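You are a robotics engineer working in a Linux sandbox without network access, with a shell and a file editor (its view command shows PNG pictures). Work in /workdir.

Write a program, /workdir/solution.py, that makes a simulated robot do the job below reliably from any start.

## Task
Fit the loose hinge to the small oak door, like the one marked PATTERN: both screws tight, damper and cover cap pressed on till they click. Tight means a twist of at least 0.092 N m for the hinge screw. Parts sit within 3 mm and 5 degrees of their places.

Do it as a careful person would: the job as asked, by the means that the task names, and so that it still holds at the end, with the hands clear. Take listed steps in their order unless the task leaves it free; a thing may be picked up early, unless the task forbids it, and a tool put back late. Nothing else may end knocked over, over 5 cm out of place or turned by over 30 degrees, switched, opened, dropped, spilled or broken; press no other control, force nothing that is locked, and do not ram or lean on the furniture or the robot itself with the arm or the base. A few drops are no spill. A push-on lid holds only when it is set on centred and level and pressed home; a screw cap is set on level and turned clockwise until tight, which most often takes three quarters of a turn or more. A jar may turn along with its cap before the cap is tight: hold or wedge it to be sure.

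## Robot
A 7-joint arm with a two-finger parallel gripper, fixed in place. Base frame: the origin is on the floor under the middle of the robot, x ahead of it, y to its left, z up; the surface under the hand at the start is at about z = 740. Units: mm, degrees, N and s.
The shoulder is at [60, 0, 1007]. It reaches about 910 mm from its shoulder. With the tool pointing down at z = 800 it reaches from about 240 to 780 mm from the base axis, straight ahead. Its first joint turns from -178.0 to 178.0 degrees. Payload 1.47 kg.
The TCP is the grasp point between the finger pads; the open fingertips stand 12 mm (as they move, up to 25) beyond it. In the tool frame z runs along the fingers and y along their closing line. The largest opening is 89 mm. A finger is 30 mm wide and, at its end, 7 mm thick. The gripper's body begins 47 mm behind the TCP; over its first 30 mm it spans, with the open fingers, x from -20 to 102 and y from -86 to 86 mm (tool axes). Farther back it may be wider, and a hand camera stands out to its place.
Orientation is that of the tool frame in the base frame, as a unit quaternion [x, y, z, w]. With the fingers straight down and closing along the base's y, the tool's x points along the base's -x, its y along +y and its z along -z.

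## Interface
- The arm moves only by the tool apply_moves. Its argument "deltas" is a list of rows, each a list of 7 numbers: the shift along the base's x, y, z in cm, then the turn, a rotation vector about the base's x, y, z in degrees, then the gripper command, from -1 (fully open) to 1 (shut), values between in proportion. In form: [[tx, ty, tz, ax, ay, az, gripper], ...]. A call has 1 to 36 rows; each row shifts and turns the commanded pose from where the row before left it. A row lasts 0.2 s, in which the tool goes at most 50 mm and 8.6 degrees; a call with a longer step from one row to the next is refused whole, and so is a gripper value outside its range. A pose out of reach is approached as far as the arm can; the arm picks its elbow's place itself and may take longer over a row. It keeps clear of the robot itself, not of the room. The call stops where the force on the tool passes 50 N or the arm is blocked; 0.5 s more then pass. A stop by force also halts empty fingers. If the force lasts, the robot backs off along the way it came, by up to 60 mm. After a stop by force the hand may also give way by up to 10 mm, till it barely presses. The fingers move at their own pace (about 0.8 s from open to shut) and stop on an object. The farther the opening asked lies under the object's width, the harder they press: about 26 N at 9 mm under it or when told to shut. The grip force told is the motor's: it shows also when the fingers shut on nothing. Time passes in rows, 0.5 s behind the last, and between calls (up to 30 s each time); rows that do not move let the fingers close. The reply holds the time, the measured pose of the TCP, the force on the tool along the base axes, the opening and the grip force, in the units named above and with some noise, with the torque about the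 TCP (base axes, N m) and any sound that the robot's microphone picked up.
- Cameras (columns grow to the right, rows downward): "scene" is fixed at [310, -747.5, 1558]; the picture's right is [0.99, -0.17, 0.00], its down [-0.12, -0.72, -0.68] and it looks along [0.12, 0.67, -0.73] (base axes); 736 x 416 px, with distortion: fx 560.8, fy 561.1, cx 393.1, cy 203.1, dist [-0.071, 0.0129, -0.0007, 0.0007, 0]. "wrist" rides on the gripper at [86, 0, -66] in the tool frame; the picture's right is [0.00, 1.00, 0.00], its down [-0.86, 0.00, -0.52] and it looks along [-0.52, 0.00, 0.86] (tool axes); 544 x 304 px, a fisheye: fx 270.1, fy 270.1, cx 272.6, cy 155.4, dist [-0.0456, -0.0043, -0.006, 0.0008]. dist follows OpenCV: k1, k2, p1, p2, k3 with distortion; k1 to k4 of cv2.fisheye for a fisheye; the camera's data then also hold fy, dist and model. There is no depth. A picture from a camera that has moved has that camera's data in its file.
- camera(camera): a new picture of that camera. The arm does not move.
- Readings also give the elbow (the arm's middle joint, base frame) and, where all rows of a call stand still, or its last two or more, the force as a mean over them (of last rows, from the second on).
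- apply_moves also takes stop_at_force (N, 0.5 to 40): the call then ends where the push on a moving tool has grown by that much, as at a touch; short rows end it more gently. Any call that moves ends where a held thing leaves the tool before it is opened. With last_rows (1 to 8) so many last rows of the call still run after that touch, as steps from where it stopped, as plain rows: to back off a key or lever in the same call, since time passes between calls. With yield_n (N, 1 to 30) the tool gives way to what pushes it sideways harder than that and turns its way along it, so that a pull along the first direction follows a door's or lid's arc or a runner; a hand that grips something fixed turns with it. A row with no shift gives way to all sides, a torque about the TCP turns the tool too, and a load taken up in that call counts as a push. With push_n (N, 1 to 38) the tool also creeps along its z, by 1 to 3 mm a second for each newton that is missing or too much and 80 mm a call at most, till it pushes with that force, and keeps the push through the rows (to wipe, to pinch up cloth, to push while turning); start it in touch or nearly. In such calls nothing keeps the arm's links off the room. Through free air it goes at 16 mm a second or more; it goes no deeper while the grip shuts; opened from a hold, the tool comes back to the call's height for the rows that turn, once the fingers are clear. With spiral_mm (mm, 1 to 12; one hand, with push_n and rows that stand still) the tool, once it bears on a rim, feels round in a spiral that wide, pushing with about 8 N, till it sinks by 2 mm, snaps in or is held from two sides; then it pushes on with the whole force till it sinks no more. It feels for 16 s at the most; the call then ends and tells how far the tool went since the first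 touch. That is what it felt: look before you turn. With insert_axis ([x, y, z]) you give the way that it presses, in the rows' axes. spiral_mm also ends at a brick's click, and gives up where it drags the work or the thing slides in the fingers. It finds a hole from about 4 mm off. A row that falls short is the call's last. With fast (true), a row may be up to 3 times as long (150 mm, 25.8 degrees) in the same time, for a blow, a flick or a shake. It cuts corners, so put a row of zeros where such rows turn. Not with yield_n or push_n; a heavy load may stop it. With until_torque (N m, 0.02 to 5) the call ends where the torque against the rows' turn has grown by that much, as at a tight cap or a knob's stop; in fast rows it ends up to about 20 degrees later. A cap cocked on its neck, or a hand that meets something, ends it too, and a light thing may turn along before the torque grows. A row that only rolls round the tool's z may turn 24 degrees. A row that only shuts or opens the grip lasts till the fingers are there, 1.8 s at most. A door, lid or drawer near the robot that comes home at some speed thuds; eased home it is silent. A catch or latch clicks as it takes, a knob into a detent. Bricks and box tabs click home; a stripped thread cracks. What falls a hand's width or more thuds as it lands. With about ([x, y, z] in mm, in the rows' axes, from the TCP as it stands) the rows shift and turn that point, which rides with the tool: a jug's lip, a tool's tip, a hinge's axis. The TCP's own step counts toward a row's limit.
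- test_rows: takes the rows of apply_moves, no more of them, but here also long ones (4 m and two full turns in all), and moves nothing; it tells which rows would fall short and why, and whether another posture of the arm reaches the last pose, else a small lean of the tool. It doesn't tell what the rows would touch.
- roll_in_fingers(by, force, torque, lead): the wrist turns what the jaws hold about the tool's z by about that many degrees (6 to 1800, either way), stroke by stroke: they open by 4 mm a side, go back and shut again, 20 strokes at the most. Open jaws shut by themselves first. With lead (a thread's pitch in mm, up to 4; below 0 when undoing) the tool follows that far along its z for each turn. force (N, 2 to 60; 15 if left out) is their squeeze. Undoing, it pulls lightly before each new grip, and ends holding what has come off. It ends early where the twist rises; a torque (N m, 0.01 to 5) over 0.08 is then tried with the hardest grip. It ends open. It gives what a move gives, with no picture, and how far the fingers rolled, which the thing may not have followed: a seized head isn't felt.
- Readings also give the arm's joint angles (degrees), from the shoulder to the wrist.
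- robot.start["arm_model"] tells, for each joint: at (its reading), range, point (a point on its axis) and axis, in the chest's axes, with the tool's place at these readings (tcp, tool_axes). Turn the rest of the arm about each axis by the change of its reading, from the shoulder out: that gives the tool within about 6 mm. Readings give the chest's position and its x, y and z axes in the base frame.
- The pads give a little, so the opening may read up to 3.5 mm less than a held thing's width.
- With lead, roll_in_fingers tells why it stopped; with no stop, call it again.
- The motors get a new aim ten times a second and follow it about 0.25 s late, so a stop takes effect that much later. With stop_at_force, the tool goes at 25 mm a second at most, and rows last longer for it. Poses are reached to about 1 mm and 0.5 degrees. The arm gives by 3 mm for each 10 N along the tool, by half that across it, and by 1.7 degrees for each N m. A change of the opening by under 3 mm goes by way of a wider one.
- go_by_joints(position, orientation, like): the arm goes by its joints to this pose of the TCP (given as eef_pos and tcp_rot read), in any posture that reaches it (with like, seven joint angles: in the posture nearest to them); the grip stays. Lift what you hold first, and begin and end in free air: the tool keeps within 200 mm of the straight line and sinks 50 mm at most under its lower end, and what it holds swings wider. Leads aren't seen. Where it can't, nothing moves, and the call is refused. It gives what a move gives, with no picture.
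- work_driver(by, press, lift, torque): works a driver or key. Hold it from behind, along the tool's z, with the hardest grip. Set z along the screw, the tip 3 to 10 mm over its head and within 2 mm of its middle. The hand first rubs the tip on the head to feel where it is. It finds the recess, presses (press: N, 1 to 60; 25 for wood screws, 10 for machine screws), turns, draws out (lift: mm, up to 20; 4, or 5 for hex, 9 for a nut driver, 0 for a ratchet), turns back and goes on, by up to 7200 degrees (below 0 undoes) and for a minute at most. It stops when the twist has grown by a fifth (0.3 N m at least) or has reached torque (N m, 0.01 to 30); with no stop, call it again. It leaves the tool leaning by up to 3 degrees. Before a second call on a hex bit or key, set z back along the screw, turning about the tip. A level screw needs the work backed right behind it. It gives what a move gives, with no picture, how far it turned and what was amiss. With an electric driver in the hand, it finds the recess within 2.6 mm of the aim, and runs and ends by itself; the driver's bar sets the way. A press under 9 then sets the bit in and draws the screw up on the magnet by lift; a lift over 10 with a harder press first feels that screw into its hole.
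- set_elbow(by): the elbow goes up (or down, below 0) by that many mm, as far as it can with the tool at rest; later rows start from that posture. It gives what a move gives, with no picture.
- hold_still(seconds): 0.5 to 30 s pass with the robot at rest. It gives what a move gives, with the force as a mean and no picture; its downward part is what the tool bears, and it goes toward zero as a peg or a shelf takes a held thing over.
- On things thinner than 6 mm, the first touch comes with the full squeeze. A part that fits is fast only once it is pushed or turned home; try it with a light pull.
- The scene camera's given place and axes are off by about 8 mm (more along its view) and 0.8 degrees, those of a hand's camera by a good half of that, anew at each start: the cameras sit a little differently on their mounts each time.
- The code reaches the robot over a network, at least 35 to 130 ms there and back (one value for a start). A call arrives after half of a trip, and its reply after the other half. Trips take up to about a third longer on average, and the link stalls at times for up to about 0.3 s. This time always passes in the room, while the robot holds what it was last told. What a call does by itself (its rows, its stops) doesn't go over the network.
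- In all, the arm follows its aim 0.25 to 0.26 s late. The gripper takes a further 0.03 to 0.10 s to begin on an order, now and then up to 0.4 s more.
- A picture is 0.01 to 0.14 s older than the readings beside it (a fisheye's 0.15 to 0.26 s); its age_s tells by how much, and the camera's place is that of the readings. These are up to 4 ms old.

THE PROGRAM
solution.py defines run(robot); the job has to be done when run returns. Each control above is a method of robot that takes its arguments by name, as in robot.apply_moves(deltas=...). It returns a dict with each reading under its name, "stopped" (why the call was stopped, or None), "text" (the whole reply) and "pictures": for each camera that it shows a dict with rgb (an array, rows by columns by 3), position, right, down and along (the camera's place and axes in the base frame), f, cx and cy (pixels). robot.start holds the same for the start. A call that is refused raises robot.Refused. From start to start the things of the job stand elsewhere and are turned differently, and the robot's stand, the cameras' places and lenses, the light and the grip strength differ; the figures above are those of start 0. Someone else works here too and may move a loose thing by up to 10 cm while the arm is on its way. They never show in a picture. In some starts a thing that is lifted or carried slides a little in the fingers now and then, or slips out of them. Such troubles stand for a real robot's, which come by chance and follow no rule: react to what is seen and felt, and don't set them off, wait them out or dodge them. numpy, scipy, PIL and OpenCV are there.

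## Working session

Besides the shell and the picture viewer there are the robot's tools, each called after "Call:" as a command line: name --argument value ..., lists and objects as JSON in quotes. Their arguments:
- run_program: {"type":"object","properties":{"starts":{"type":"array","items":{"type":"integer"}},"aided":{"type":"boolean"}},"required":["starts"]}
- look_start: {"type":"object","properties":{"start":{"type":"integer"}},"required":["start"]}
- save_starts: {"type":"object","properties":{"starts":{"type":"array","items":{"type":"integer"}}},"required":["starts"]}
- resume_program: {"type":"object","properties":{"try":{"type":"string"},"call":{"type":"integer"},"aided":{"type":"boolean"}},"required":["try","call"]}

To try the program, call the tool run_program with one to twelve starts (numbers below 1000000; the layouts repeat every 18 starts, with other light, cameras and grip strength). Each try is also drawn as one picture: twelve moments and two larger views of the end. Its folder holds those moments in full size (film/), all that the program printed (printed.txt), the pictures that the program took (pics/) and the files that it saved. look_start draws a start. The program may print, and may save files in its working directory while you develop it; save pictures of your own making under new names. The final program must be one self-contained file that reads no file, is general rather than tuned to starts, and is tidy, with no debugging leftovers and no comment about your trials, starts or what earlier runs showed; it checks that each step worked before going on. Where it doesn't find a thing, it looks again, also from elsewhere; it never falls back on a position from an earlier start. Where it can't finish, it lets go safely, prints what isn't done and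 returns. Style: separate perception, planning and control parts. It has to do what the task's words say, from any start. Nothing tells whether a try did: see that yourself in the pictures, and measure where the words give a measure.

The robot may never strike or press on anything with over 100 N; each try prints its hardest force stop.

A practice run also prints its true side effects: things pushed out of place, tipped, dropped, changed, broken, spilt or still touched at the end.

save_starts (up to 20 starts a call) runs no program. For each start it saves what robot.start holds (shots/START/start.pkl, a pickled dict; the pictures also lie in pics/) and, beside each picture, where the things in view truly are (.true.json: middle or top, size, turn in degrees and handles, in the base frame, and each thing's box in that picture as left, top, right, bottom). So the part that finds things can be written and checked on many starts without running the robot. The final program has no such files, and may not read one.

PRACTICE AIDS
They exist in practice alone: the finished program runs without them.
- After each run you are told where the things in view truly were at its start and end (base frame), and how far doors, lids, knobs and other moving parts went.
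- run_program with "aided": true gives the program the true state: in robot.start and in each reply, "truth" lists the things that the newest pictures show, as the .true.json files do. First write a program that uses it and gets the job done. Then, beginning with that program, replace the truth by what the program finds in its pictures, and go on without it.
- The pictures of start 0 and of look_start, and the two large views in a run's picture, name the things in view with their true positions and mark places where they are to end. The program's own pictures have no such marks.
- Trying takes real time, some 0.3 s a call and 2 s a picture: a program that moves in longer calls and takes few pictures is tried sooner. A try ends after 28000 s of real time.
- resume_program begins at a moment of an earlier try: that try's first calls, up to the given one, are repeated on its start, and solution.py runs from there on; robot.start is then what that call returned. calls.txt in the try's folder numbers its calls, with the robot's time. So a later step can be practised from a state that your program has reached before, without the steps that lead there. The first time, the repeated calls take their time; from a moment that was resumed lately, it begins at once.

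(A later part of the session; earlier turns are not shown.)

```bash
cd /workdir && cat src/20_view* src/21_parts*
```

```text
# ======================================================================================================================
# Perception
# ======================================================================================================================

def blur(image, sigma):
    return cv2.GaussianBlur(image, (0, 0), sigma)


def pick(image, pixels):
    """The image's values at pixel positions; zero outside of it."""
    flat = pixels.reshape(-1, 2).astype(np.float32)
    rows = np.pad(flat, ((0, 1024 - len(flat) % 1024), (0, 0))).reshape(-1, 1024, 2)
    values = cv2.remap(image, rows, None, cv2.INTER_LINEAR).reshape(-1, *image.shape[2:])
    return values[:len(flat)].reshape(pixels.shape[:-1] + image.shape[2:])


def doubled(directions):
    """Unit directions in a picture with their angle doubled, which makes opposite ones alike."""
    return np.stack([directions[..., 0] ** 2 - directions[..., 1] ** 2, 2 * directions.prod(-1)], -1)


class Camera:
    """What is learnt about a camera on the way: its true mount, and the tint that it gives the grey table."""

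    def __init__(self):
        self.mount, self.tint = CAMERA_MOUNT, np.zeros(3, np.float32)


class View:
    """A picture with its camera; for the hand's camera also the tool's pose and the finger gap."""

    def __init__(self, picture, camera, tcp=None, gap=None):
        self.rgb, self.camera, self.gap, self.softened = picture["rgb"], camera, gap, {}
        self.focal, self.centre = np.array([picture["f"], picture["fy"]]), np.array([picture["cx"], picture["cy"]])
        self.distortion, self.fisheye = np.array(picture["dist"]), picture["model"] == "fisheye"
        axes = rot(rotvec(np.array([picture["right"], picture["down"], picture["along"]]).T))
        self.tool = pose(picture["position"], axes) @ inverse(CAMERA_MOUNT)
        if tcp is not None:
            self.tool[:3, 3] = tcp

    @property
    def frame(self):
        return self.tool @ self.camera.mount

    @property
    def eye(self):
        return self.frame[:3, 3]

    def pixels(self, points):
        """Where points given in the camera's own frame show."""
        k, sideways = self.distortion, points[..., :2]
        radius = np.hypot(points[..., :1], points[..., 1:2]) + 1e-9
        angle = np.minimum(np.arctan2(radius, points[..., 2:]), 1.3)
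        if self.fisheye:
            ideal = sideways * (angle / radius * np.polyval([*k[::-1], 1], angle ** 2))
        else:
            flat, square = sideways * np.tan(angle) / radius, np.tan(angle) ** 2
            ideal = flat * (np.polyval([k[4], k[1], k[0], 1], square) + 2 * flat @ k[[3, 2], None]) + square * k[[3, 2]]
        return ideal * self.focal + self.centre

    def project(self, points):
        return self.pixels(apply(inverse(self.frame), points))

    def rays(self, pixels):
        """The directions in which the hand's camera sees these pixels."""
        flat = cv2.fisheye.undistortPoints(((pixels - self.centre) / self.focal)[None], np.eye(3), self.distortion)[0]
        return np.c_[flat, np.ones(len(flat))] @ self.frame[:3, :3].T

    def sample(self, image, points):
        return pick(image, self.project(points))

    def scale(self, point):
        """Pixels per mm at a point."""
        return self.focal[0] / norm(point - self.eye)

    @cached_property
    def open(self):
        """1 where the room shows, 0 on the fingers and beyond the lens."""
        mask = np.full(self.rgb.shape[:2], not self.fisheye, np.uint8)
        if self.fisheye:
            cv2.circle(mask, np.rint(self.centre).astype(int), int(0.99 * self.focal[0]), 1, -1)
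            for box in finger_boxes(self.gap):
                corners = self.pixels(apply(inverse(self.camera.mount), box_points(box, 15)))
                cv2.fillConvexPoly(mask, cv2.convexHull(np.rint(corners).astype(np.int32)), 0)
        return cv2.erode(mask, np.ones((3, 3)), borderValue=0).astype(np.float32)

    @cached_property
    def colours(self):
        """Logarithmic brightness, yellowness and redness."""
        red, green, blue = np.log(blur(self.rgb.astype(np.float32), 0.6) + 12).transpose(2, 0, 1)
        return np.dstack([(red + green + blue) / 3, green - blue, red - green])

    @property
    def true_colours(self):
        return self.colours - self.camera.tint

    @cached_property
    def edges(self):
        """The doubled direction across the edge at each pixel, scaled by how much it stands out from its neighbours."""
        along_x, along_y = (cv2.Scharr(self.colours, -1, *order, scale=1 / 32) for order in ((1, 0), (0, 1)))
        strength = (along_x ** 2 + along_y ** 2).sum(2)
        field = np.dstack([(along_x ** 2 - along_y ** 2).sum(2), 2 * (along_x * along_y).sum(2)])
        return field * (self.open / np.sqrt((strength + 2e-4) * (blur(strength, 2.5) + 4e-4)))[..., None]

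    def soft_edges(self, sigma):
        sigma = round(2 * sigma) / 2
        if sigma not in self.softened:
            self.softened[sigma] = blur(self.edges, sigma) * (1 + sigma ** 2) ** 0.5 if sigma else self.edges
        return self.softened[sigma]


def nudge(frame, step, anchor):
    """The frame shifted by step[:3] and turned by step[3:6], along the anchor's axes and about its origin."""
    return anchor @ pose(step[:3], rot(step[3:6])) @ inverse(anchor) @ frame


def traced(shape, frame, view):
    """The shape's edge points in sight, their pixels and the directions across the edges in the picture."""
    points, directions = shape.outline(apply(inverse(frame), view.eye))
    pixels = view.project(apply(frame, points))
    across = unit(view.project(apply(frame, points + 0.1 * directions)) - pixels) @ [[0, 1], [-1, 0]]
    shown = pick(view.open, pixels) > 0.5
    return points[shown], pixels[shown], across[shown]


def edge_scores(shape, frames, views, slack=0.0):
    """How well the shape's edges match the pictures, for frames that lie near each other; slack is in mm."""
    frames = np.asarray(frames)
    middle, total, count = frames[len(frames) // 2], np.zeros(len(frames)), 20
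    for view in views:
        points, _, across = traced(shape, middle, view)
        field = view.soft_edges(slack * view.scale(middle[:3, 3]))
        seen = inverse(view.frame) @ frames
        pixels = view.pixels(points @ seen[:, :3, :3].transpose(0, 2, 1) + seen[:, None, :3, 3])
        total += np.einsum("fpk,pk->f", pick(field, pixels), doubled(across))
        count += len(points)
    return total / count


def match_edges(shape, frame, view, reach):
    """For each edge point, the picture's edge within about reach pixels: points, normals, line offsets and weights."""
    points, pixels, across = traced(shape, frame, view)
    steps = np.arange(-2 * reach - 1, 2 * reach + 1.1, 0.5)
    profile = np.einsum("psk,pk->ps", pick(view.edges, pixels[:, None] + steps[:, None] * across[:, None]), doubled(across))
    before, here, after = profile[:, :-4], profile[:, 2:-2], profile[:, 4:]
    peaks = np.minimum(here, 1.2) * (here >= np.maximum(profile[:, 1:-3], profile[:, 3:-1])) * (here > 0.15)
    best = np.arange(len(points)), np.argmax(peaks * np.exp(-0.5 * (steps[2:-2] / reach) ** 2), 1)
    between = np.clip((after - before) / np.maximum(4 * here - 2 * after - 2 * before, 1e-3), -0.5, 0.5)
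    return points, across, (pixels * across).sum(1) + steps[2:-2][best[1]] + between[best], peaks[best]


def align(shape, frame, views, spread, reaches=(4, 3, 2, 1.5, 1, 1), anchor=None, mount_spread=np.zeros(6)):
    """Pull the shape's edges onto those in the pictures, and return its frame.

    The spreads say how far the frame (see nudge) and the camera's mount may be off; the camera takes the better mount.
    """
    anchor = pose(apply(frame, shape.middle)) if anchor is None else anchor
    spread = np.r_[spread, mount_spread]
    free, step = np.flatnonzero(spread), np.zeros(12)

    def seen_as(view, step):
        return nudge(nudge(frame, step, anchor), step[6:], view.frame)

    def errors(step):
        return np.concatenate([(view.project(apply(seen_as(view, step), points)) * across).sum(1) - offsets
                               for view, (points, across, offsets, _) in zip(views, matches)])

    for reach in reaches:
        matches = [match_edges(shape, seen_as(view, step), view, reach) for view in views]
        trust, error = np.concatenate([match[3] for match in matches]), errors(step)
        slopes = np.stack([(errors(step + 0.01 * np.eye(12)[k]) - error) / 0.01 for k in free], 1)
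        change = np.zeros(len(free))
        for _ in range(4):
            weighted = slopes.T * trust / (1 + ((error + slopes @ change) / (0.6 * reach)) ** 2) / 2
            change = -np.linalg.solve(weighted @ slopes + np.diag(spread[free] ** -2.0),
                                      weighted @ error + step[free] / spread[free] ** 2)
        step[free] += change
    views[0].camera.mount = views[0].camera.mount @ inverse(pose(step[6:9], rot(step[9:])))
    return nudge(frame, step, anchor)


def guess_jig(views):
    """The two likeliest frames of the jig, from the colours of its pine frame and its oak door seen from above."""
    cell, half, centre = 6.0, 56, np.array([30.0, 95, 0])
    ground = lattice(*[np.arange(-1200, 1200, cell)] * 2, [TABLE_HEIGHT + 22])[:, :, 0]
    tints, cover = 0, 0.3
    for view in views:
        shown = view.sample(view.open, ground)
        tint = view.sample(blur(view.colours, 1), ground)[..., 1:] * (shown[..., None] * np.float32([1, 1.5]))
        tints += np.clip(tint - blur(tint, 12) * (shown / (blur(shown, 12) + 1e-3))[..., None], -0.25, 0.25)
        cover += shown[..., None]
    x, y = np.moveaxis(lattice(*[np.arange(-half, half + 1) * cell] * 2) + centre[:2], -1, 0)
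    template = np.zeros((*x.shape, 2), np.float32)
    for box in JIG.boxes[::-1]:
        template[(x > box[0]) & (x < box[1]) & (y > box[2]) & (y < box[3])] = (0.35, 0.5) if box is JIG.boxes[0] else (0.55, 0.35)
    template = blur(template, 0.8) - blur(template, 5)
    found = []
    for heading in range(0, 360, 4):
        turned = cv2.warpAffine(template, cv2.getRotationMatrix2D((half, half), heading, 1), x.shape)
        _, score, _, (column, row) = cv2.minMaxLoc(cv2.matchTemplate(tints / cover, turned, cv2.TM_CCORR))
        place = shift(*ground[row + half, column + half, :2], TABLE_HEIGHT)
        found.append((score, place @ turn(z=heading) @ pose(-centre)))
    frames = [frame for _, frame in sorted(found, key=score_of, reverse=True)]
    return frames[0], next(frame for frame in frames if angle_between(frame[:3, 0], frames[0][:3, 0]) > 25)


def find_jig(views):
    """The jig's frame, the correction of the camera's mount, and how well the edges match with both."""
    results = []
    for guess in guess_jig(views):
        frames = [nudge(guess, (x, y, 0, 0, 0, heading), guess @ pose(JIG.middle))
                  for x, y, heading in itertools.product(range(-15, 16, 5), range(-15, 16, 5), (-3, -1.5, 0, 1.5, 3))]
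        results += zip(edge_scores(JIG, frames, views, slack=4), frames)
    return calibrate(max(results, key=score_of)[1], views, (8, 6, 4, 3, 2, 1.5, 1))


def calibrate(jig, views, reaches):
    """Fit the jig's frame and the camera's mount together; the camera takes the new mount."""
    jig = align(JIG, jig, views, (10, 10, 5, 0, 0, 3), reaches, mount_spread=(5, 5, 8, 1, 1, 1))
    return jig, edge_scores(JIG, [jig], views)[0]


def disc(radius, thickness=-1):
    size = int(np.ceil(radius))
    return cv2.circle(np.zeros((2 * size + 1,) * 2, np.uint8), (size, size), int(round(radius)), 1, thickness)


def brass_cue(colours, scale):
    """A small yellow spot with grey all round it: the adjusting screw on the hinge's arm."""
    yellow = blur(colours[..., 1], 0.8 * scale)
    return (yellow - cv2.dilate(yellow, disc(6.5 * scale, 1))) / 0.12


def blue_cue(colours, scale):
    return blur(np.clip((-colours[..., 1] - colours[..., 2] - 0.2) / 0.25, 0, 1), 6 * scale)


def patches(image, length):
    """What is left of the image without all that runs on straight for the given length."""
    size, background = int(length / 2), 0
    for angle in np.radians(np.arange(0, 180, 15)):
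        end = np.rint(size * np.array([np.cos(angle), np.sin(angle)])).astype(int)
        bar = cv2.line(np.zeros((2 * size + 1,) * 2, np.uint8), size - end, size + end, 1)
        background = np.maximum(background, cv2.morphologyEx(image, cv2.MORPH_OPEN, bar))
    return np.maximum(image - background, 0)


def greyness(colours):
    return np.clip((0.25 - norm(colours[..., 1:])) / 0.1, 0, 1)


def dark_cue(colours, scale):
    """A grey patch of the cap's size that is darker than the surface round it."""
    dark = patches(6 - blur(colours[..., 0], scale), 52 * scale)
    return 1.5 * blur(np.minimum(dark / 0.3, 1) * greyness(colours), 7 * scale)


def glint_cue(colours, scale):
    """A small patch of fine grey detail."""
    detail = blur(norm(colours - blur(colours, 1.5 * scale)), 1.5 * scale)
    return blur(np.clip((patches(detail, 26 * scale) - 0.005) / 0.04, 0, 1.5) * greyness(colours), 2.5 * scale)


def spot(views, cue, heights, plausible):
    """Points that stand out by the cue in several views, best first, with their votes."""
    maps, points = [], []
    for view in views:
        scale = view.focal[0] * -view.frame[2, 2] / (view.eye[2] - heights[0] - 10)
        response = (cue(view.true_colours, scale) * view.open).astype(np.float32)
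        rows, columns = np.nonzero((response == cv2.dilate(response, np.ones((9, 9)))) & (response > 0.1))
        best = np.argsort(-response[rows, columns])[:60]
        rays = view.rays(np.vstack([np.c_[columns[best], rows[best]], view.centre]))
        points.append(view.eye + rays[:, None] * ((heights - view.eye[2]) / rays[:, 2:])[..., None])
        maps.append(np.clip(response, 0, 1))
    points = np.concatenate(points).reshape(-1, 3)
    points = points[plausible(points)]
    weights = np.array([view.sample(view.open, points) * view.scale(points) ** 2 for view in views])
    weights /= weights.max(0) + 1e-9
    values = np.sqrt([view.sample(response, points) for view, response in zip(views, maps)])
    votes = ((weights * values).sum(0) / np.maximum(weights.sum(0) + 0.2, 2)) ** 2
    found = []
    while len(found) < 8 and votes.max(initial=0) > 0.06:
        found.append((points[votes.argmax()], votes.max()))
        votes[norm((points - found[-1][0])[:, :2]) < 14] = 0
    return found


def table_tint(views, jig):
    """The tint that the bare table has in these pictures."""
    points = apply(jig, box_points((-250, 300, -100, 400, 0, 0), 20))
    points = points[Terrain(jig).above(points, 30) > -1]
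    tints = np.concatenate([view.sample(view.colours, points)[view.sample(view.open, points) == 1] for view in views])
    return np.median(tints, 0) * np.float32([0, 1, 1])


def best_views(views, point, terrain, count=5):
    """The nearest views that have the point in sight."""
    clear = [view for view in views if view.sample(view.open, point) > 0.5
             and terrain.above(line(point + 5 * Z, view.eye, 4)).min() > 0]
    return sorted(clear, key=lambda view: -view.scale(point))[:count]


def best_of(shape, groups, views, slack, spread):
    """Align the best frames out of groups of similar ones; returns the best score and its frame."""
    scores = [edge_scores(shape, frames, views, slack) for frames in groups]
    results = []
    for index in np.argsort([-score.max() for score in scores])[:4]:
        frame = align(shape, groups[index][scores[index].argmax()], views, spread, np.linspace(1 + 2 * slack, 1, 5))
        results.append((edge_scores(shape, [frame], views)[0], frame))
    return max(results, key=score_of)


def fit_hinge(views, brass, _floor):
    """The hinge's score and frame, given the place of its brass screw."""
    leans = [turn(z=yaw) @ turn(y=pitch) @ turn(x=roll) @ shift(50, 0, -21.4)
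             for yaw in (-4, 0, 4) for pitch in (10, 0, -8, -16, -26) for roll in range(-36, 37, 12)]
    groups = [pose(brass) @ turn(z=heading) @ np.array(leans) for heading in range(0, 360, 12)]
    return best_of(HINGE, groups, views, 1.2, (3, 3, 3, 10, 10, 5))


def resting(shape, rest):
    """The frame of a shape that rests, turned by rest, on the plane z = 0 with its middle over the origin."""
    return shift(*-apply(rest, shape.middle)[:2], -apply(rest, shape.cloud())[:, 2].min()) @ rest


def level_shifts(radius, step):
    return np.array([pose(offset) for offset in box_points((-radius, radius) * 2 + (0, 0), step)[::2]])


def fit_clip(shape, radius, views, point, floor):
    """The score and frame of the damper or cap that rests on a level floor within radius of the point."""
    feet = level_shifts(radius, radius / 7) @ shift(*point[:2], floor)
    rests = [resting(shape, rest) for rest in RESTS[shape]]
    groups = [feet @ turn(z=heading) @ rest for rest in rests for heading in range(0, 360, 10)]
    return best_of(shape, groups, views, radius / 14, (3, 3, 0, 0, 0, 10))


SCREW_CORE = np.concatenate([circle(Z, radius, 2)[0] + height * Z for height, radius in (
    (-13.5, 1.8), (-11, 1.8), (-8.5, 1.8), (-6, 1.8), (-3.5, 1.8), (-1, 3.9), (0, 3.9), (1, 3.7), (1.5, 2))])


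def screw_scorer(views, point):
    """Scores frames near the point by their edges and by the shine of bare metal, which a shadow lacks."""
    shines = []
    for view in views:
        bright = cv2.morphologyEx(view.colours[..., 0], cv2.MORPH_TOPHAT, disc(5 * view.scale(point)))
        shines.append(np.clip((bright - 0.03) / 0.2, 0, 1) * greyness(view.true_colours) * view.open)

    def scores(frames, slack=0.3):
        cores = np.array([apply(frame, SCREW_CORE) for frame in frames])
        shine = np.mean([view.sample(image, cores).mean(1) for view, image in zip(views, shines)], 0)
        return edge_scores(SCREW, frames, views, slack) + shine

    return scores


def fit_screw(views, point, floor):
    """The score and frame of a screw that stands or lies on a level floor near the point."""
    scores, feet = screw_scorer(views, point), level_shifts(8.5, 1.4) @ shift(*point[:2], floor)

    def best(frames):
        return max(zip(scores(frames), frames), key=score_of)

    def polished(frame):
        anchor = pose(apply(frame, SCREW.middle))
        return best(np.concatenate([level_shifts(1.2, 0.35) @ anchor @ turn(z=yaw) @ inverse(anchor) @ frame
                                    for yaw in (-6, -3, 0, 3, 6)]))

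    standing = best(feet @ resting(SCREW, turn()))
    lying = max((best(feet @ turn(z=heading) @ resting(SCREW, SCREW_LYING)) for heading in range(0, 360, 10)), key=score_of)
    return max(polished(standing[1]), polished(lying[1]), key=score_of)
```

```bash
cd /workdir && cat src/22_scene* src/23_hold*
```

```text
@dataclass(eq=False)
class Thing:
    """A loose thing: how it is recognised, and where it is (None if not known)."""
    shape: Shape
    cue: Callable = None
    cue_heights: tuple = ()
    fit: Callable = None
    sure: float = 0.0
    frame: np.ndarray = None

    @property
    def middle(self):
        return apply(self.frame, self.shape.middle)

    @property
    def upright(self):
        return self.frame[2, 2] > 0.6


class Scene:
    """What is known of the table: the jig and the loose things."""

    def __init__(self, jig):
        self.jig = jig
        self.hinge = Thing(HINGE, brass_cue, (5, 45), fit_hinge, 1.2)
        self.damper = Thing(DAMPER, blue_cue, (8, 20), partial(fit_clip, DAMPER, 14), 1.2)
        self.cap = Thing(CAP, dark_cue, (4, 14), partial(fit_clip, CAP, 21), 1.25)
        self.screws = [Thing(SCREW, glint_cue, (2, 14), fit_screw, 1.4) for _ in SCREW_PLACES]
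        self.parts = [self.hinge, self.damper, self.cap, *self.screws]
        self.driver = Thing(DRIVER, frame=jig @ DRIVER_PLACE)

    def terrain(self, without=None):
        pattern = self.jig @ PATTERN_PLACE
        placed = [(HINGE, pattern), (DAMPER, pattern @ DAMPER_PLACE), (CAP, pattern @ CAP_PLACE)]
        placed += [(thing.shape, thing.frame) for thing in (*self.parts, self.driver) if thing is not without]
        return Terrain(self.jig, [apply(frame, shape.cloud()) for shape, frame in placed if frame is not None])

    def sightings(self, thing, views):
        """Points where these views may show the thing, best first, with their votes."""
        bare, known, (low, high) = Terrain(self.jig), self.terrain(thing), thing.cue_heights

        def plausible(points):
            x, y, _ = apply(inverse(self.jig), points).T
            height = bare.above(points)
            return ((TABLE[0] < x) & (x < TABLE[1]) & (TABLE[2] < y) & (y < TABLE[3]) & (low <= height) & (height <= high)
                    & (known.above(points, 5) == bare.above(points, 5)))

        return spot(views, thing.cue, self.jig[2, 3] + np.arange(low, high + 40, 2.0), plausible)

    def recognise(self, thing, views, point):
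        """The best score and frame for the thing at a point where it was sighted."""
        views = best_views(views, point, self.terrain(thing))
        return thing.fit(views, point, point[2] - Terrain(self.jig).above(point)) if views else (0, None)

    def examine(self, thing, views, near):
        """The evidence that close views give for the thing near a point, and its frame."""
        for point, vote in self.sightings(thing, views):
            if norm((point - near)[:2]) < 25:
                score, frame = self.recognise(thing, views, point)
                return score + vote, frame
        return 0, None


def shows(views, shape, frame):
    """Whether the pictures show the shape at that frame."""
    return edge_scores(shape, level_shifts(1, 0.5) @ frame, views, 0.3).max() > 0.2


def fit_hold(shape, hold, view, descent, floor):
    """The hold on a thing that may have slid between the pads.

    One picture does not tell how far off the thing is; that follows from its meeting the floor after a descent.
    """
    frame, pads = view.tool @ inverse(hold), view.tool @ shift(z=18)
    forwards = unit(np.cross(pads[:3, 1], Z))
    slides = np.array([pose(along * forwards + across * pads[:3, 1]) for along in line(-30, 30, 0.4) for across in (-0.5, 0, 0.5)])
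    results = []
    for pitch in range(-60, 61):
        pivoted = nudge(frame, (0, 0, 0, 0, pitch, 0), pads)
        frames = slides @ shift(z=floor + descent - apply(pivoted, shape.cloud(8))[:, 2].min()) @ pivoted
        scores = edge_scores(shape, frames, [view], 0.3) - 0.03 * abs(pitch) ** 0.5
        results.append((scores.max(), frames[scores.argmax()]))
    return inverse(max(results, key=score_of)[1]) @ view.tool
```

```bash
cd /workdir && cat src/00_head* src/10_shapes*
```

```text
"""Fit a cup hinge to a door: seat it, drive both screws tight, clip on the damper and the cover cap.

The file has five parts: geometry, shapes of the things, perception, planning, and control with the job itself.
Lengths are in mm, angles in degrees, poses are 4 x 4 matrices in the base frame unless named otherwise.
"""
import itertools
from dataclasses import dataclass, replace
from functools import cache, cached_property, partial
from typing import Callable

import cv2
import numpy as np
from scipy.spatial.transform import Rotation

# ======================================================================================================================
# Geometry
# ======================================================================================================================

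X, Y, Z = np.eye(3)


def rot(vector):
    return Rotation.from_rotvec(np.asarray(vector, float), degrees=True).as_matrix()


def rotvec(matrix):
    return Rotation.from_matrix(matrix).as_rotvec(degrees=True)


def pose(position=(0, 0, 0), rotation=np.eye(3)):
    result = np.eye(4)
    result[:3, :3], result[:3, 3] = rotation, position
    return result


def shift(x=0.0, y=0.0, z=0.0):
    return pose((x, y, z))


def turn(x=0.0, y=0.0, z=0.0):
    return pose(rotation=rot((x, y, z)))


def inverse(frame):
    return pose(-frame[:3, :3].T @ frame[:3, 3], frame[:3, :3].T)


def apply(frame, points):
    return np.asarray(points, float) @ frame[:3, :3].T + frame[:3, 3]


def norm(vectors):
    return np.linalg.norm(vectors, axis=-1)


def unit(vectors):
    return vectors / (norm(vectors)[..., None] + 1e-12)


def wrap(angle):
    return (angle + 180) % 360 - 180


def bearing(vector):
    return np.degrees(np.arctan2(vector[..., 1], vector[..., 0]))


def angle_between(a, b):
    return np.degrees(np.arccos(np.clip(unit(a) @ unit(b), -1, 1)))


def distance(frame, other):
    return norm(frame[:3, 3] - other[:3, 3])


def hand_down(heading, pitch=0.0):
    """Tool orientation with the fingers down and the camera's side towards heading; pitch swings the tips that way."""
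    return rot(heading * Z) @ np.diag([1.0, -1, -1]) @ rot(pitch * Y)


def heading_of(tool):
    """The heading of a tool pose (or of many) that points roughly down."""
    return np.degrees(np.arctan2(tool[..., 0, 1] + tool[..., 1, 0], tool[..., 0, 0] - tool[..., 1, 1]))


def lattice(*axes):
    return np.stack(np.meshgrid(*axes, indexing="ij"), -1).astype(float)


def score_of(entry):
    return entry[0]


class Trouble(Exception):
    """A step did not work."""


# ======================================================================================================================
# Shapes of the things
# ======================================================================================================================

@dataclass(frozen=True, eq=False)
class Shape:
    """Boxes (x0, x1, y0, y1, z0, z1), level rings (x, y, z, radius) and rods (end, end, radius) in a thing's frame.

    The bulk is made of further rods, which take up room but give no reliable edges.
    """
    name: str
    boxes: tuple = ()
    rings: tuple = ()
    rods: tuple = ()
    bulk: tuple = ()
    spacing: float = 2.0

    @cache
    def cloud(self, spacing=1.2):
        """Points that fill the shape."""
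        points = [box_points(box, spacing) for box in self.boxes]
        for first, last, radius in self.rods + self.bulk:
            ring = circle(np.subtract(last, first), 1, spacing / radius)[0]
            points += [centre + size * ring for centre in line(first, last, spacing) for size in line(0, radius, spacing)]
        return np.concatenate(points)

    @cached_property
    def middle(self):
        points = self.cloud(20)
        return (points.min(0) + points.max(0)) / 2

    def hides(self, points, eye):
        """Which of the points lie behind the shape, seen from the eye."""
        boxes, sight = np.reshape(self.boxes, (-1, 1, 3, 2)), unit(eye - points)
        crossings = (boxes - points[..., None]) / (sight[..., None] + 1e-9)
        hidden = (crossings.max(3).min(2) > np.maximum(crossings.min(3).max(2), 0.3)).any(0)
        for first, last, radius in self.rods:
            length, axis = norm(np.subtract(last, first)), unit(np.subtract(last, first))
            height, climb = (points - first) @ axis, sight @ axis + 1e-9
            offset, drift = points - first - height[:, None] * axis, sight - climb[:, None] * axis
            near, far = np.sort([-height / climb, (length - height) / climb], 0)
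            closest = np.clip(-(offset * drift).sum(1) / (norm(drift) ** 2 + 1e-9), np.maximum(near, 0.3), far)
            hidden |= (far > 0.3) & (norm(offset + closest[:, None] * drift) < radius - 0.2)
        return hidden

    @cached_property
    def creases(self):
        """Points and directions of the rings and of those box edges that don't lie flat in another box's face."""
        boxes, parts = np.reshape(self.boxes, (-1, 3, 2)), []
        for box in boxes:
            for first, last in itertools.combinations(np.array(list(itertools.product(*box)), float), 2):
                if np.count_nonzero(first - last) == 1:
                    points, directions = stroke(first, last, self.spacing)
                    round_about = points[:, None, None] + box_points((-0.01, 0.01) * 3, 1)[:, None]
                    filled = ((round_about > boxes[..., 0]) & (round_about < boxes[..., 1])).all(3).any(2).sum(1)
                    parts.append((points[filled % 4 > 0], directions[filled % 4 > 0]))
        for *centre, radius in self.rings:
            ring, directions = circle(Z, radius, 2)
            parts.append((ring + centre, directions))
        return parts

    def outline(self, eye):
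        """Points on the edges that show from the eye, and the edges' directions there."""
        parts = list(self.creases)
        for *ends, radius in self.rods:
            first, last = np.array(ends, float)
            side = radius * unit(np.cross(last - first, eye - first))
            for end, other, offset in ((first, last, side), (last, first, -side)):
                ring, directions = circle(end - other, radius, self.spacing)
                shown = ((eye - end) @ (end - other) > 0) | (ring @ (eye - end) > 0)
                parts += [(end + ring[shown], directions[shown]), stroke(end + offset, other + offset, self.spacing)]
        points, directions = map(np.concatenate, zip(*parts))
        shown = ~self.hides(points, eye)
        return points[shown], directions[shown]


def line(first, last, spacing):
    return np.linspace(first, last, int(np.linalg.norm(np.subtract(last, first)) / spacing) + 2)


def stroke(first, last, spacing):
    """Points between two ends, and the direction at each."""
    points = line(first, last, spacing)
    return (points[1:] + points[:-1]) / 2, unit(np.diff(points, axis=0))


def circle(axis, radius, spacing):
    """Points round the origin and the directions along the circle."""
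    axis = unit(np.asarray(axis, float))
    angles = np.linspace(0, 360, max(12, int(2 * np.pi * radius / spacing)), endpoint=False)
    spokes = rot(angles[:, None] * axis) @ unit(np.cross(axis, Y))
    return radius * spokes, np.cross(axis, spokes)


def box_points(box, spacing):
    return lattice(*(line(low, high, spacing) for low, high in np.reshape(box, (3, 2)))).reshape(-1, 3)


# The jig's frame has its origin on the table under the door's cup hole, y towards the PATTERN hinge, z up.
TABLE_HEIGHT, DOOR = 740, 30
JIG = Shape("jig", spacing=6, rings=((0, 0, 30.5, 17.1), (6, 24, 30.5, 2.3), (6, -24, 30.5, 2.3)), boxes=(
    (-22.6, 124.8, -58.2, 238.2, 12, 30.4),   # door
    (-86, 141.3, -75.3, 255.3, 1.2, 12),      # base board
    (-85.3, -64.6, -75, 255, 12, 38.2),       # front rail
    (124.9, 140.7, -75, 255, 12, 28),         # back rail
    (10.3, 90.3, -75, -59, 12, 30.5),         # side blocks
    (10.3, 90.3, 238.8, 255, 12, 30.5),
    (38.5, 62.5, -75.3, -46, 31.5, 33.5),     # clamps
    (38.5, 62.5, 225.6, 255.3, 31.5, 33.5),
    (-84.8, 56.5, -155.3, -104.8, 1, 13.8),   # stand of the screwdriver
    (15.5, 56, -155, -105, 13.8, 60.4),
    (5, 145.8, 290, 350.6, 1.2, 6),           # rest for the hinge
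    (35.2, 50.5, 290, 350.6, 6, 22.4)))
TABLE = (-355, 465, -400, 425)
KEEP_OUT = ((68, 176, -600, -199, 0, 19), (69, 165, -600, -204, 0, 42), (69, 130, -600, -303, 0, 54),   # the lamp board
            (197, 415, -600, -242, 0, 330))                                                            # and its sign
HINGE_PLACE, PATTERN_PLACE = shift(0, 0, 31.5), shift(0, 180, 31.5)
SCREW_PLACES = shift(6, 24, 35), shift(6, -24, 35)
DRIVER_PLACE = shift(35.5, -130, 6)

# The hinge's frame has its origin in the middle of the cup, level with the flange's underside; the arm points to -x.
HINGE = Shape("hinge", rods=(((0, 0, 0), (0, 0, 0.7), 18.7),), bulk=(((0, 0, -11.5), (0, 0, 0), 17), ((-10, 0, 3), (-15, 0, 8), 5)),
              boxes=((-90, -15.1, -9, 9, 8.2, 21.1), (-3.2, 16.1, -32.1, -9.2, 0.6, 1.5), (-3.2, 16.1, 9.2, 32.1, 0.6, 1.5),
                     (10.8, 16.1, -9.2, 9.2, 0.6, 1.5)),
              rings=((-31, 0, 21.1, 3.5), (-70, 0, 21.1, 3.5), (-50, 0, 21.4, 3.6), (6, 24, 1.5, 2.7), (6, -24, 1.5, 2.7)))
SCREW = Shape("screw", rods=(((0, 0, -15), (0, 0, -1.5), 2.6), ((0, 0, -1.5), (0, 0, 1.6), 4.6)), spacing=1)
DAMPER = Shape("damper", rods=(((14, 0, 15), (27, 0, 15), 2.8), ((27, 0, 15), (30, 0, 15), 4.3)), boxes=(
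    (-13.9, 13.9, -11.9, 11.9, 9.6, 20.3), (-13.9, 13.9, -11.9, -9.6, 0, 9.6), (-13.9, 13.9, 9.6, 11.9, 0, 9.6)))
CAP = Shape("cover cap", boxes=(
    (-16.8, 16.8, -11.8, 11.8, 8.6, 12.3), (-16.8, 16.8, -11.8, -9.9, 0, 8.6), (-16.8, 16.8, 9.9, 11.8, 0, 8.6)))
DRIVER = Shape("screwdriver", rods=(((0, 0, 0), (0, 0, 80), 2.8), ((0, 0, 80), (0, 0, 103), 10.5), ((0, 0, 112), (0, 0, 163), 14)),
               bulk=(((0, 0, 103), (0, 0, 174), 14.5),))
DAMPER_PLACE, CAP_PLACE = shift(-31, 0, 12.6), shift(-70, 0, 12.6)

# How each part can rest on a level surface; upright first, upside down last.
SCREW_LYING = turn(y=80)
CLIP_RESTS = (turn(), turn(y=-90), turn(x=90), turn(x=-90), turn(x=180))
RESTS = {HINGE: (turn(y=-14),), SCREW: (turn(), SCREW_LYING), DAMPER: CLIP_RESTS, CAP: CLIP_RESTS}

CAMERA_TILT = 31.1
CAMERA_MOUNT = shift(86, 0, -66) @ turn(y=-CAMERA_TILT) @ turn(z=90)
FULL_GAP = 89


def fingertip(gap):
    """How far the fingertips stand beyond the TCP."""
    return np.interp(gap, [24, 40, 60, FULL_GAP], [25, 24, 20.7, 12])


def finger_boxes(gap):
    tip, inner = fingertip(gap), gap / 2
    return [(-15, 15, *sorted((side * inner, side * (inner + thickness))), tip - far, tip - near)
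            for side in (1, -1) for thickness, near, far in ((7, 0, 11), (14, 11, 42), (21, 42, 58), (42, 58, 80))]


@cache
def hand_points(gap):
    """Points of the fingers, their links, the gripper's body with its camera, and the wrist."""
    links = 58 + gap / 3
    body = ((-9, 9, -links, links, -77, -40), (-32, 32, -56, 56, -100, -46), (-40, 40, -56, 56, -185, -100),
            (-61, -30, -20, 20, -125, -84), (37, 114, -16, 16, -135, -66), (-41, 41, -41, 41, -300, -185))
    return np.concatenate([box_points(box, 4 + (box[3] - box[2]) / 3) for box in finger_boxes(gap)]
                          + [box_points(box, 21) for box in body])
```

```bash
cd /workdir && cat src/30* src/31* src/32* src/33*
```

```text
# ======================================================================================================================
# Planning
# ======================================================================================================================

class Kinematics:
    """Elbow-up postures of the arm, from the joint axes that the robot reports."""

    def __init__(self, start):
        model, chest = start["arm_model"], np.array(start["chest position"])
        self.home = np.array(model["at"])
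        self.limits = np.array(model["range"]) + [6, -6]
        self.points = np.array(model["point"]) + chest
        self.axes = unit(np.array(model["axis"]))
        self.tool = pose(np.array(model["tcp"]) + chest, rot(rotvec(np.array(model["tool_axes"]).T)))
        self.shoulder = self.points[0]

    def azimuth(self, position):
        return bearing(np.asarray(position) - self.shoulder)

    def radius(self, position):
        return norm((position - self.shoulder)[..., :2])

    def easier(self, position):
        """The level direction in which a place gets easier to reach."""
        return rot(self.azimuth(position) * Z) @ X * np.sign(480 - self.radius(position))

    def forward(self, angles):
        """For each posture, the tool's pose and a point on and the direction of each joint's axis."""
        frames, points, axes = np.tile(np.eye(4), (len(angles), 1, 1)), [], []
        for point, axis, change in zip(self.points, self.axes, (angles - self.home).T):
            points.append(frames[:, :3, :3] @ point + frames[:, :3, 3])
            axes.append(frames[:, :3, :3] @ axis)
            frames[:, :3, :3] = frames[:, :3, :3] @ rot(change[:, None] * axis)
            frames[:, :3, 3] = points[-1] - frames[:, :3, :3] @ point
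        return frames @ self.tool, np.stack(points, 1), np.stack(axes, 1)

    def forearm(self, angles):
        """For each posture, points on the underside of the wrist and forearm."""
        points = self.forward(angles)[1]
        underside = np.vstack([circle(Z, 60, 30)[0] - 35 * Z, circle(Z, 28, 30)[0][::2] - 65 * Z])
        return (np.linspace(points[:, 4], points[:, 3], 8, axis=1)[:, :5, None] + underside).reshape(len(angles), -1, 3)

    def solve(self, tools, like=None):
        """Joint angles for each tool pose, and whether they reach it."""
        tools = np.asarray(tools)
        angles = np.full((len(tools), 7), (0, 20, 0, 100, 0, 60, 0) if like is None else like, float)
        if like is None:
            angles[:, 0] = self.azimuth(tools[:, :3, 3] - 200 * tools[:, :3, 2])
            angles[:, 6] = wrap(angles[:, 0] - heading_of(tools))
        freedom, unsolved = np.array([1, 1, 0.4, 1, 1, 1, 1]), np.ones(len(tools), bool)
        for _ in range(50):
            now, points, axes = self.forward(angles[unsolved])
            error = np.c_[(tools[unsolved, :3, 3] - now[:, :3, 3]) / 300,
                          np.radians(rotvec(tools[unsolved, :3, :3] @ now[:, :3, :3].transpose(0, 2, 1)))]
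            jacobian = np.concatenate([np.cross(axes, now[:, None, :3, 3] - points) / 300, axes], 2) * freedom[:, None]
            pull = np.linalg.solve(jacobian.transpose(0, 2, 1) @ jacobian + 2e-3 * np.eye(6), error[..., None])
            step = np.degrees(jacobian @ pull)[..., 0] * freedom
            step /= np.maximum(1, np.abs(step).max(1, keepdims=True) / 20)
            angles[unsolved] = np.clip(angles[unsolved] + step, *self.limits.T)
            unsolved[unsolved] = np.abs(error).max(1) > 1e-3
            if not unsolved.any():
                break
        stretch = norm(self.forward(angles)[1][:, 4] - self.shoulder)
        full = norm(self.points[3] - self.shoulder) + norm(self.points[4] - self.points[3])
        return angles, ~unsolved & (stretch < full - 6)

    def within_reach(self, tool):
        """The pose, drawn in or pushed out as far as the arm needs."""
        tools = np.array([pose(way * self.easier(tool[:3, 3])) @ tool for way in range(0, 200, 6)])
        return tools[self.solve(tools)[1].argmax()]


class Terrain:
    """How high things stand over each spot of the table. What clears it also clears it anywhere straight above."""
    CELL, SIZE = 1.5, 1000

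    def __init__(self, jig, clouds=()):
        self.to_jig = inverse(jig)
        self.heights = np.zeros((self.SIZE, self.SIZE), np.float32)
        for x0, x1, y0, y1, _, top in JIG.boxes + KEEP_OUT:
            (i0, i1), (j0, j1) = self._cells(np.array([[x0, y0], [x1, y1]]))
            patch = self.heights[i0:i1 + 1, j0:j1 + 1]
            np.maximum(patch, top, out=patch)
        for cloud in clouds:
            points = apply(self.to_jig, cloud)
            np.maximum.at(self.heights, self._cells(points), points[:, 2])
        self.widened = {0: self.heights}

    def _cells(self, points):
        cells = np.clip(np.rint(points[..., :2] / self.CELL).astype(int) + self.SIZE // 2, 0, self.SIZE - 1)
        return cells[..., 0], cells[..., 1]

    def above(self, points, margin=0):
        """How far the points are above all that stands within margin of them."""
        if margin not in self.widened:
            width = 2 * int(np.ceil(margin / self.CELL)) + 1
            self.widened[margin] = cv2.dilate(self.heights, cv2.getStructuringElement(cv2.MORPH_ELLIPSE, (width, width)))
        points = apply(self.to_jig, points)
        return points[..., 2] - self.widened[margin][self._cells(points)]

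    def clearance(self, frames, points, margin):
        """For each frame, the least height over the terrain of points that ride with it."""
        return np.array([self.above(apply(frame, points), margin).min() for frame in frames])


HOVER = 32


@dataclass(frozen=True, eq=False)
class Grip:
    """A way to hold a thing: the tool's pose in the thing's frame, its width there, the spare opening, and a cost."""
    hold: np.ndarray
    width: float
    spare: float
    cost: float
    hover: float = HOVER


def pinch(heading, pitch):
    """The tool's pose for closed fingers whose lowest corner is at z = 0, their pads' lower part round the z axis."""
    side, inset = (1 if pitch >= 0 else -1), 15 - abs(pitch) / 3
    return turn(z=heading) @ pose(-side * inset * X, hand_down(0, pitch)) @ shift(15 * side, 0, -fingertip(0))


def pinches(width, spots, headings, pitches, spares):
    """Grips at spots (x, z of the fingers' lowest corner, cost); upright ones and wide openings cost least."""
    return [Grip(shift(x, 0, z) @ pinch(heading, pitch), width, spare, cost + abs(pitch) + spares[0] - spare)
            for (x, z, cost), heading, pitch, spare in itertools.product(spots, headings, pitches, spares)]


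def in_rest(rest, grips):
    """Grips that were laid out level round a thing that rests turned."""
    return [replace(grip, hold=inverse(rest) @ grip.hold) for grip in grips]


PITCHES = (0, 10, -10, 20, -20, 30, -30, 42, -42)
GRIPS = {
    HINGE: pinches(18, [(x, z, abs(x + 42) / 2 + 2 * abs(z - 6)) for x in (-35, -42, -50, -60, -70, -80) for z in (2, 6, 9, 12)],
                   (0, 180), PITCHES, (16, 8)),
    DAMPER: pinches(24, [(0, 3, 0), (0, 9, 6), (-8, 3, 8), (8, 3, 8)], (0, 180), PITCHES, (16, 8)),
    CAP: pinches(24, [(0, 2, 0), (0, 5, 6), (-10, 2, 8), (10, 2, 8)], (0, 180), PITCHES, (16, 8)),
    SCREW: (pinches(9, [(0, -6, 0)], range(0, 360, 15), (0,), (12, 7))
            + pinches(9, [(0, -7, 10)], range(0, 360, 15), PITCHES[1:], (12, 7))),
    DRIVER: [Grip(pose(130 * Z, hand_down(22.5 + heading, pitch)) @ shift(z=-10), 27, 18, pitch, 66)
             for heading in range(0, 360, 45) for pitch in range(0, 66, 5)]}
# Taken from behind with the hand nearly level, a lying screw points along the fingers.
RAISING_GRIPS = in_rest(SCREW_LYING, pinches(9, [(2.7, -4.5, 0)], (180,), (60,), (12, 7)))


def working_grips(thing):
    """Grips with which the thing, as it rests, can be put into its place."""
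    return GRIPS[thing.shape] if thing.upright else RAISING_GRIPS if thing.shape is SCREW else []


def levelled(thing, heading):
    """The frame and size of the thing as it rests, on z = 0 round the z axis, with x towards the heading."""
    rest = turn(z=-heading) @ pose(rotation=thing.frame[:3, :3])
    points = apply(rest, thing.shape.cloud(8))
    size = np.ptp(points, axis=0)
    return pose(-points.min(0) - size * [0.5, 0.5, 0]) @ rest, size


def tipping_grips(thing):
    """Slanted grips that let the hand tip a thing over by a right angle: onto its underside, or from its back onto its end."""
    rest, (length, width, _) = levelled(thing, bearing(-thing.frame[:3, 2 if thing.frame[2, 2] > -0.6 else 0]))
    return in_rest(rest, pinches(round(width), [(length / 2 - 22.5, 2, 0)], (0,), (55,), (14, 7))
                   + pinches(round(width), [(length / 2 - 23.2, 2, 0)], (180,), (-35,), (14, 7)))


def grabs(thing):
    """Grips from all round, which leave it to the closing fingers to line the thing up."""
    grips, height = [], 0.6 if thing.shape is SCREW else 2.5
    for heading in range(0, 360, 10):
        rest, (length, width, _) = levelled(thing, heading)
        spots = [(x, height, 4 * width + abs(x) / 2) for x in np.linspace(-1, 1, 9) * (length / 4 + 9)]
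        grips += in_rest(rest, pinches(round(width), spots, (0,), (0,), (12, 6))
                         + pinches(round(width), spots[4:5], (0,), (20, -20, 42, -42), (12, 6)))
    return grips


def askew(grips, yaws):
    """The grips with the hand leant sideways and turned."""
    tips = shift(z=fingertip(0))
    return [replace(grip, cost=grip.cost + 2 * abs(roll) + abs(yaw),
                    hold=grip.hold @ tips @ turn(x=roll) @ turn(z=yaw) @ shift(z=-abs(roll) / 4) @ inverse(tips))
            for grip in grips for roll in (0, 12, -12, 24, -24) for yaw in yaws]


def makeshift_grips(thing):
    """Sets of grips with which to move a thing to a better place, the best set first."""
    yield working_grips(thing) or tipping_grips(thing)
    if thing.shape is HINGE:
        yield askew(GRIPS[HINGE], (0, 25, -25))
    else:
        yield grabs(thing)
        yield askew(grabs(thing)[1::2], (0,))


def lined_up(hold, shape):
    """The hold after the pads have centred the thing and turned it flat against them."""
    held = inverse(hold)
    if shape.boxes:
        across = max(np.vstack([held[:3, :3].T, -held[:3, :3].T]), key=lambda axis: axis[1])
    else:
        across = unit(Y - held[1, 2] * held[:3, 2]) if abs(held[1, 2]) < 0.8 else Y
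    swing = unit(np.cross(across, Y)) * angle_between(across, Y)
    held = nudge(held, (0, 0, 0, *swing), shift(z=fingertip(0) - 6))
    return inverse(shift(y=-apply(held, shape.middle)[1]) @ held)


def backed_off(tool, height):
    """The pose from which the fingers come down on a thing: above, but with no shift along their closing line."""
    return pose(height * unit(Z - tool[2, 1] * tool[:3, 1])) @ tool


def viewing_pose(target, reach, side, tilt, heading):
    """The tool pose that puts the camera at reach from the target, tilted from straight above towards side."""
    rotation = rot(tilt * rot(side * Z) @ Y) @ hand_down(heading, CAMERA_TILT)
    return pose(target - rotation @ apply(CAMERA_MOUNT, reach * Z), rotation)


def between(first, last, count):
    """Poses evenly spaced on the straight way from first to last; first is left out."""
    swing = rotvec(last[:3, :3] @ first[:3, :3].T)
    return [pose(first[:3, 3] + part * (last - first)[:3, 3], rot(part * swing) @ first[:3, :3])
            for part in np.arange(1, count + 1) / count]


class Planner:
    """Chooses views, ways, grips and strokes for one state of the table."""

    def __init__(self, kinematics, terrain):
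        self.kinematics, self.terrain = kinematics, terrain

    def reaches(self, tools, like=None):
        angles, reached = self.kinematics.solve(tools, like)
        return reached & (self.terrain.above(self.kinematics.forearm(angles), 12).min(1) > 0)

    def free(self, tools, gap, margin=1.5):
        """Which of the poses the arm can take with the hand clear of everything."""
        free = self.terrain.clearance(tools, hand_points(gap), margin) > 0
        if free.any():
            free[free] = self.reaches(np.asarray(tools)[free])
        return free

    def views(self, target, reach, count, twist=0):
        """Tool poses that see the target from directions as different as the arm and the surroundings allow."""
        sights = [(0, 0)] + [(side + twist, tilt) for tilt in (18, 36) for side in range(0, 360, 30)]
        options = list(itertools.product((0, 60, 130), sights, np.arange(-120, 121, 40) + twist))
        for way in range(0, 400, 40):
            aim, azimuth = target + way * self.kinematics.easier(target), self.kinematics.azimuth(target)
            tools = np.array([viewing_pose(aim, reach + more, azimuth + side, tilt, azimuth + heading)
                              for more, (side, tilt), heading in options])
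            lean = angle_between(tools[:, :3, 2], -Z)
            cost = lean / 6 + [more / 5 + abs(heading) / 30 for more, _, heading in options]
            usable = (lean < 48) & (self.terrain.clearance(tools, hand_points(FULL_GAP), 12) > 15)
            usable[usable] = self.free(tools[usable], FULL_GAP)
            if usable.any():
                break
        else:
            return []
        tools, eyes = tools[usable], (tools[usable] @ CAMERA_MOUNT)[:, :3, 3]
        hidden = self.terrain.above(np.linspace(target, eyes, 60)[3:]).min(0) < 0
        cost, directions = cost[usable] + 60 * hidden, unit(eyes - target)
        chosen = [np.argmin(cost + angle_between(directions, Z))]
        while len(chosen) < count:
            apart = np.min([angle_between(directions, directions[index]) for index in chosen], 0)
            chosen.append(np.argmin(cost - apart))
        return list(tools[chosen[::-1]])

    def route(self, angles, start, end, points):
        """The tool's poses in the lowest clear swing by the joints from over start to over end, and the last posture."""
        def clear(tools, margin):
            return self.terrain.clearance(tools, points, margin).min() > margin

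        for rise in range(0, 400, 25):
            level = min(start[2, 3], end[2, 3]) + rise
            tops = [tool if tool[2, 3] >= level else self.kinematics.within_reach(shift(z=level - tool[2, 3]) @ tool)
                    for tool in (start, end)]
            postures = np.linspace(self.kinematics.solve(tops[:1], angles)[0][0], self.kinematics.solve(tops[1:])[0][0], 40)
            swing = [tops[0], *self.kinematics.forward(postures[2:-2])[0], tops[1]]
            slanted = [between(tool, top, 10) for tool, top in zip((start, end), tops) if norm((top - tool)[:2, 3]) > 1]
            if (clear(swing, 12) and all(clear(tools, 0) for tools in slanted)
                    and self.terrain.above(self.kinematics.forearm(postures), 12).min() > 0):
                return swing, postures[-1]
        raise Trouble("there is no clear way for the arm")

    def carriage(self, angles, start, end, points, via):
        """Tool poses that lead low over the ground from start through the via points to end; None if out of reach."""
        corners = np.array([start[:3, 3], *via, end[:3, 3]])
        ways = np.r_[0, np.cumsum(norm(np.diff(corners[:, :2], axis=0)))]
        first, last = self.kinematics.solve([start], angles)[0][0], self.kinematics.solve([end])[0][0]
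        postures = np.linspace(first, last, int(max(ways[-1] / 16, np.abs(last - first).max() / 6)) + 2)
        tools, steps = self.kinematics.forward(postures)[0], np.arange(len(postures))
        tools[:, :3, 3] = np.transpose([np.interp(steps / steps[-1] * ways[-1], ways, axis) for axis in corners.T])
        tools[0], tools[-1] = start, end
        lowest = tools[:, 2, 3] + 8 - self.terrain.clearance(tools, points, 12)
        lowest[[0, -1]] = np.maximum(lowest, tools[:, 2, 3])[[0, -1]]
        tools[:, 2, 3] = (lowest - 12 * np.maximum(np.abs(steps - steps[:, None]) - 1, 0)).max(1)
        return tools if self.reaches(tools, postures).all() else None

    def grips(self, thing, grips):
        """Those of the grips that can be taken on the thing where it is, best first."""
        if not grips:
            return
        tools = thing.frame @ np.array([grip.hold for grip in grips])
        sweeps = (apply(tool, np.vstack([hand_points(grip.width), hand_points(grip.width + grip.spare)]))
                  for tool, grip in zip(tools, grips))
        tight = np.array([[self.terrain.above(sweep, margin).min() <= 0 for margin in (1.5, 4.5, 12)] for sweep in sweeps])
        cost = (tight @ [0, 12, 4] + [grip.cost for grip in grips] + angle_between(tools[:, :3, 2], -Z) / 5
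                + np.abs(wrap(heading_of(tools) - self.kinematics.azimuth(thing.middle))) / 30)
        order = [index for index in np.argsort(cost) if not tight[index, 0]]
        for at in range(0, len(order), 60):
            batch = order[at:at + 60]
            hovers = [backed_off(tools[index], grips[index].hover) for index in batch]
            yield from (grips[index] for index in np.compress(self.reaches(tools[batch]) & self.reaches(hovers), batch))

    def stroke(self, frame, hold, gap):
        """The longest run of clockwise turns about the frame's z that the hand can make with this hold."""
        turns = self.kinematics.azimuth(frame[:3, 3]) - heading_of(frame @ hold) + np.arange(150, -151, -7.5)
        tools = np.array([frame @ turn(z=angle) @ hold for angle in turns])
        free = self.free(tools, gap) & self.reaches(shift(z=15) @ tools)
        free[1:] &= np.abs(np.diff(self.kinematics.solve(tools)[0], axis=0)).max(1) < 45
        runs = [list(run) for usable, run in itertools.groupby(range(len(turns)), lambda index: free[index]) if usable]
        return turns[max(runs, key=len, default=[])]

    def level_spots(self, near, room):
        """Spots with that much bare, level ground round them; near ones that are easy to reach come first."""
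        x0, x1, _, y1 = TABLE
        spots = apply(inverse(self.terrain.to_jig), box_points((x0 + 70, x1 - 70, -170, y1 - 70, 0, 0), 25))
        spots[:, 2] -= self.terrain.above(spots)
        around = np.concatenate([circle(Z, radius, 15)[0] for radius in line(5, room, 15)])
        spots = spots[np.abs(self.terrain.above(spots[:, None] + around, 12)).max(1) < 1]
        awkward = np.maximum(np.abs(self.kinematics.radius(spots) - 520) - 70, 0)
        return spots[np.argsort(norm(spots - near) + 2 * awkward)]

    def proving(self, shape, frame, hold):
        """A frame, turned like the given one, in which the held thing just touches bare ground; and that ground's height."""
        spots, cloud = self.level_spots(frame[:3, 3], 32), shape.cloud(8) @ frame[:3, :3].T
        for spot in sorted(spots, key=lambda spot: -round(spot[2])):
            proving = pose(spot - cloud[:, 2].min() * Z, frame[:3, :3])
            if (self.terrain.above(cloud + proving[:3, 3], 12).min() > -1
                    and self.free([shift(z=height) @ proving @ hold for height in (3, HOVER)], 40).all()):
                return proving, spot[2]
        raise Trouble("there is no bare ground within reach")

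    def parking_spots(self, thing):
        spots = self.level_spots(thing.middle, np.ptp(thing.shape.cloud(8), axis=0).max() / 2 + 25)
        return spots[apply(self.terrain.to_jig, spots)[:, 2] < 1]

    def parking(self, thing, hold):
        """A frame on free table, as upright as the hold allows, from which the thing can be taken well; or None."""
        rests = [rest for rest in (resting(thing.shape, rest) for rest in RESTS[thing.shape])
                 if (rest @ hold)[2, 2] < -0.45 and apply(rest @ hold, hand_points(20))[:, 2].min() > -2]
        for rest in rests:
            for spot in self.parking_spots(thing)[:60:6]:
                inwards = pose(spot) @ turn(z=self.kinematics.azimuth(spot) + 180)
                frames = np.array([inwards @ turn(z=angle) @ rest for angle in sorted(range(-180, 180, 30), key=abs)])
                for frame in frames[self.free(shift(z=2) @ frames @ hold, 40) & self.reaches(shift(z=HOVER) @ frames @ hold)]:
                    parked = replace(thing, frame=frame)
                    if next(self.grips(parked, next(makeshift_grips(parked))), None):
                        return frame
        return None
```

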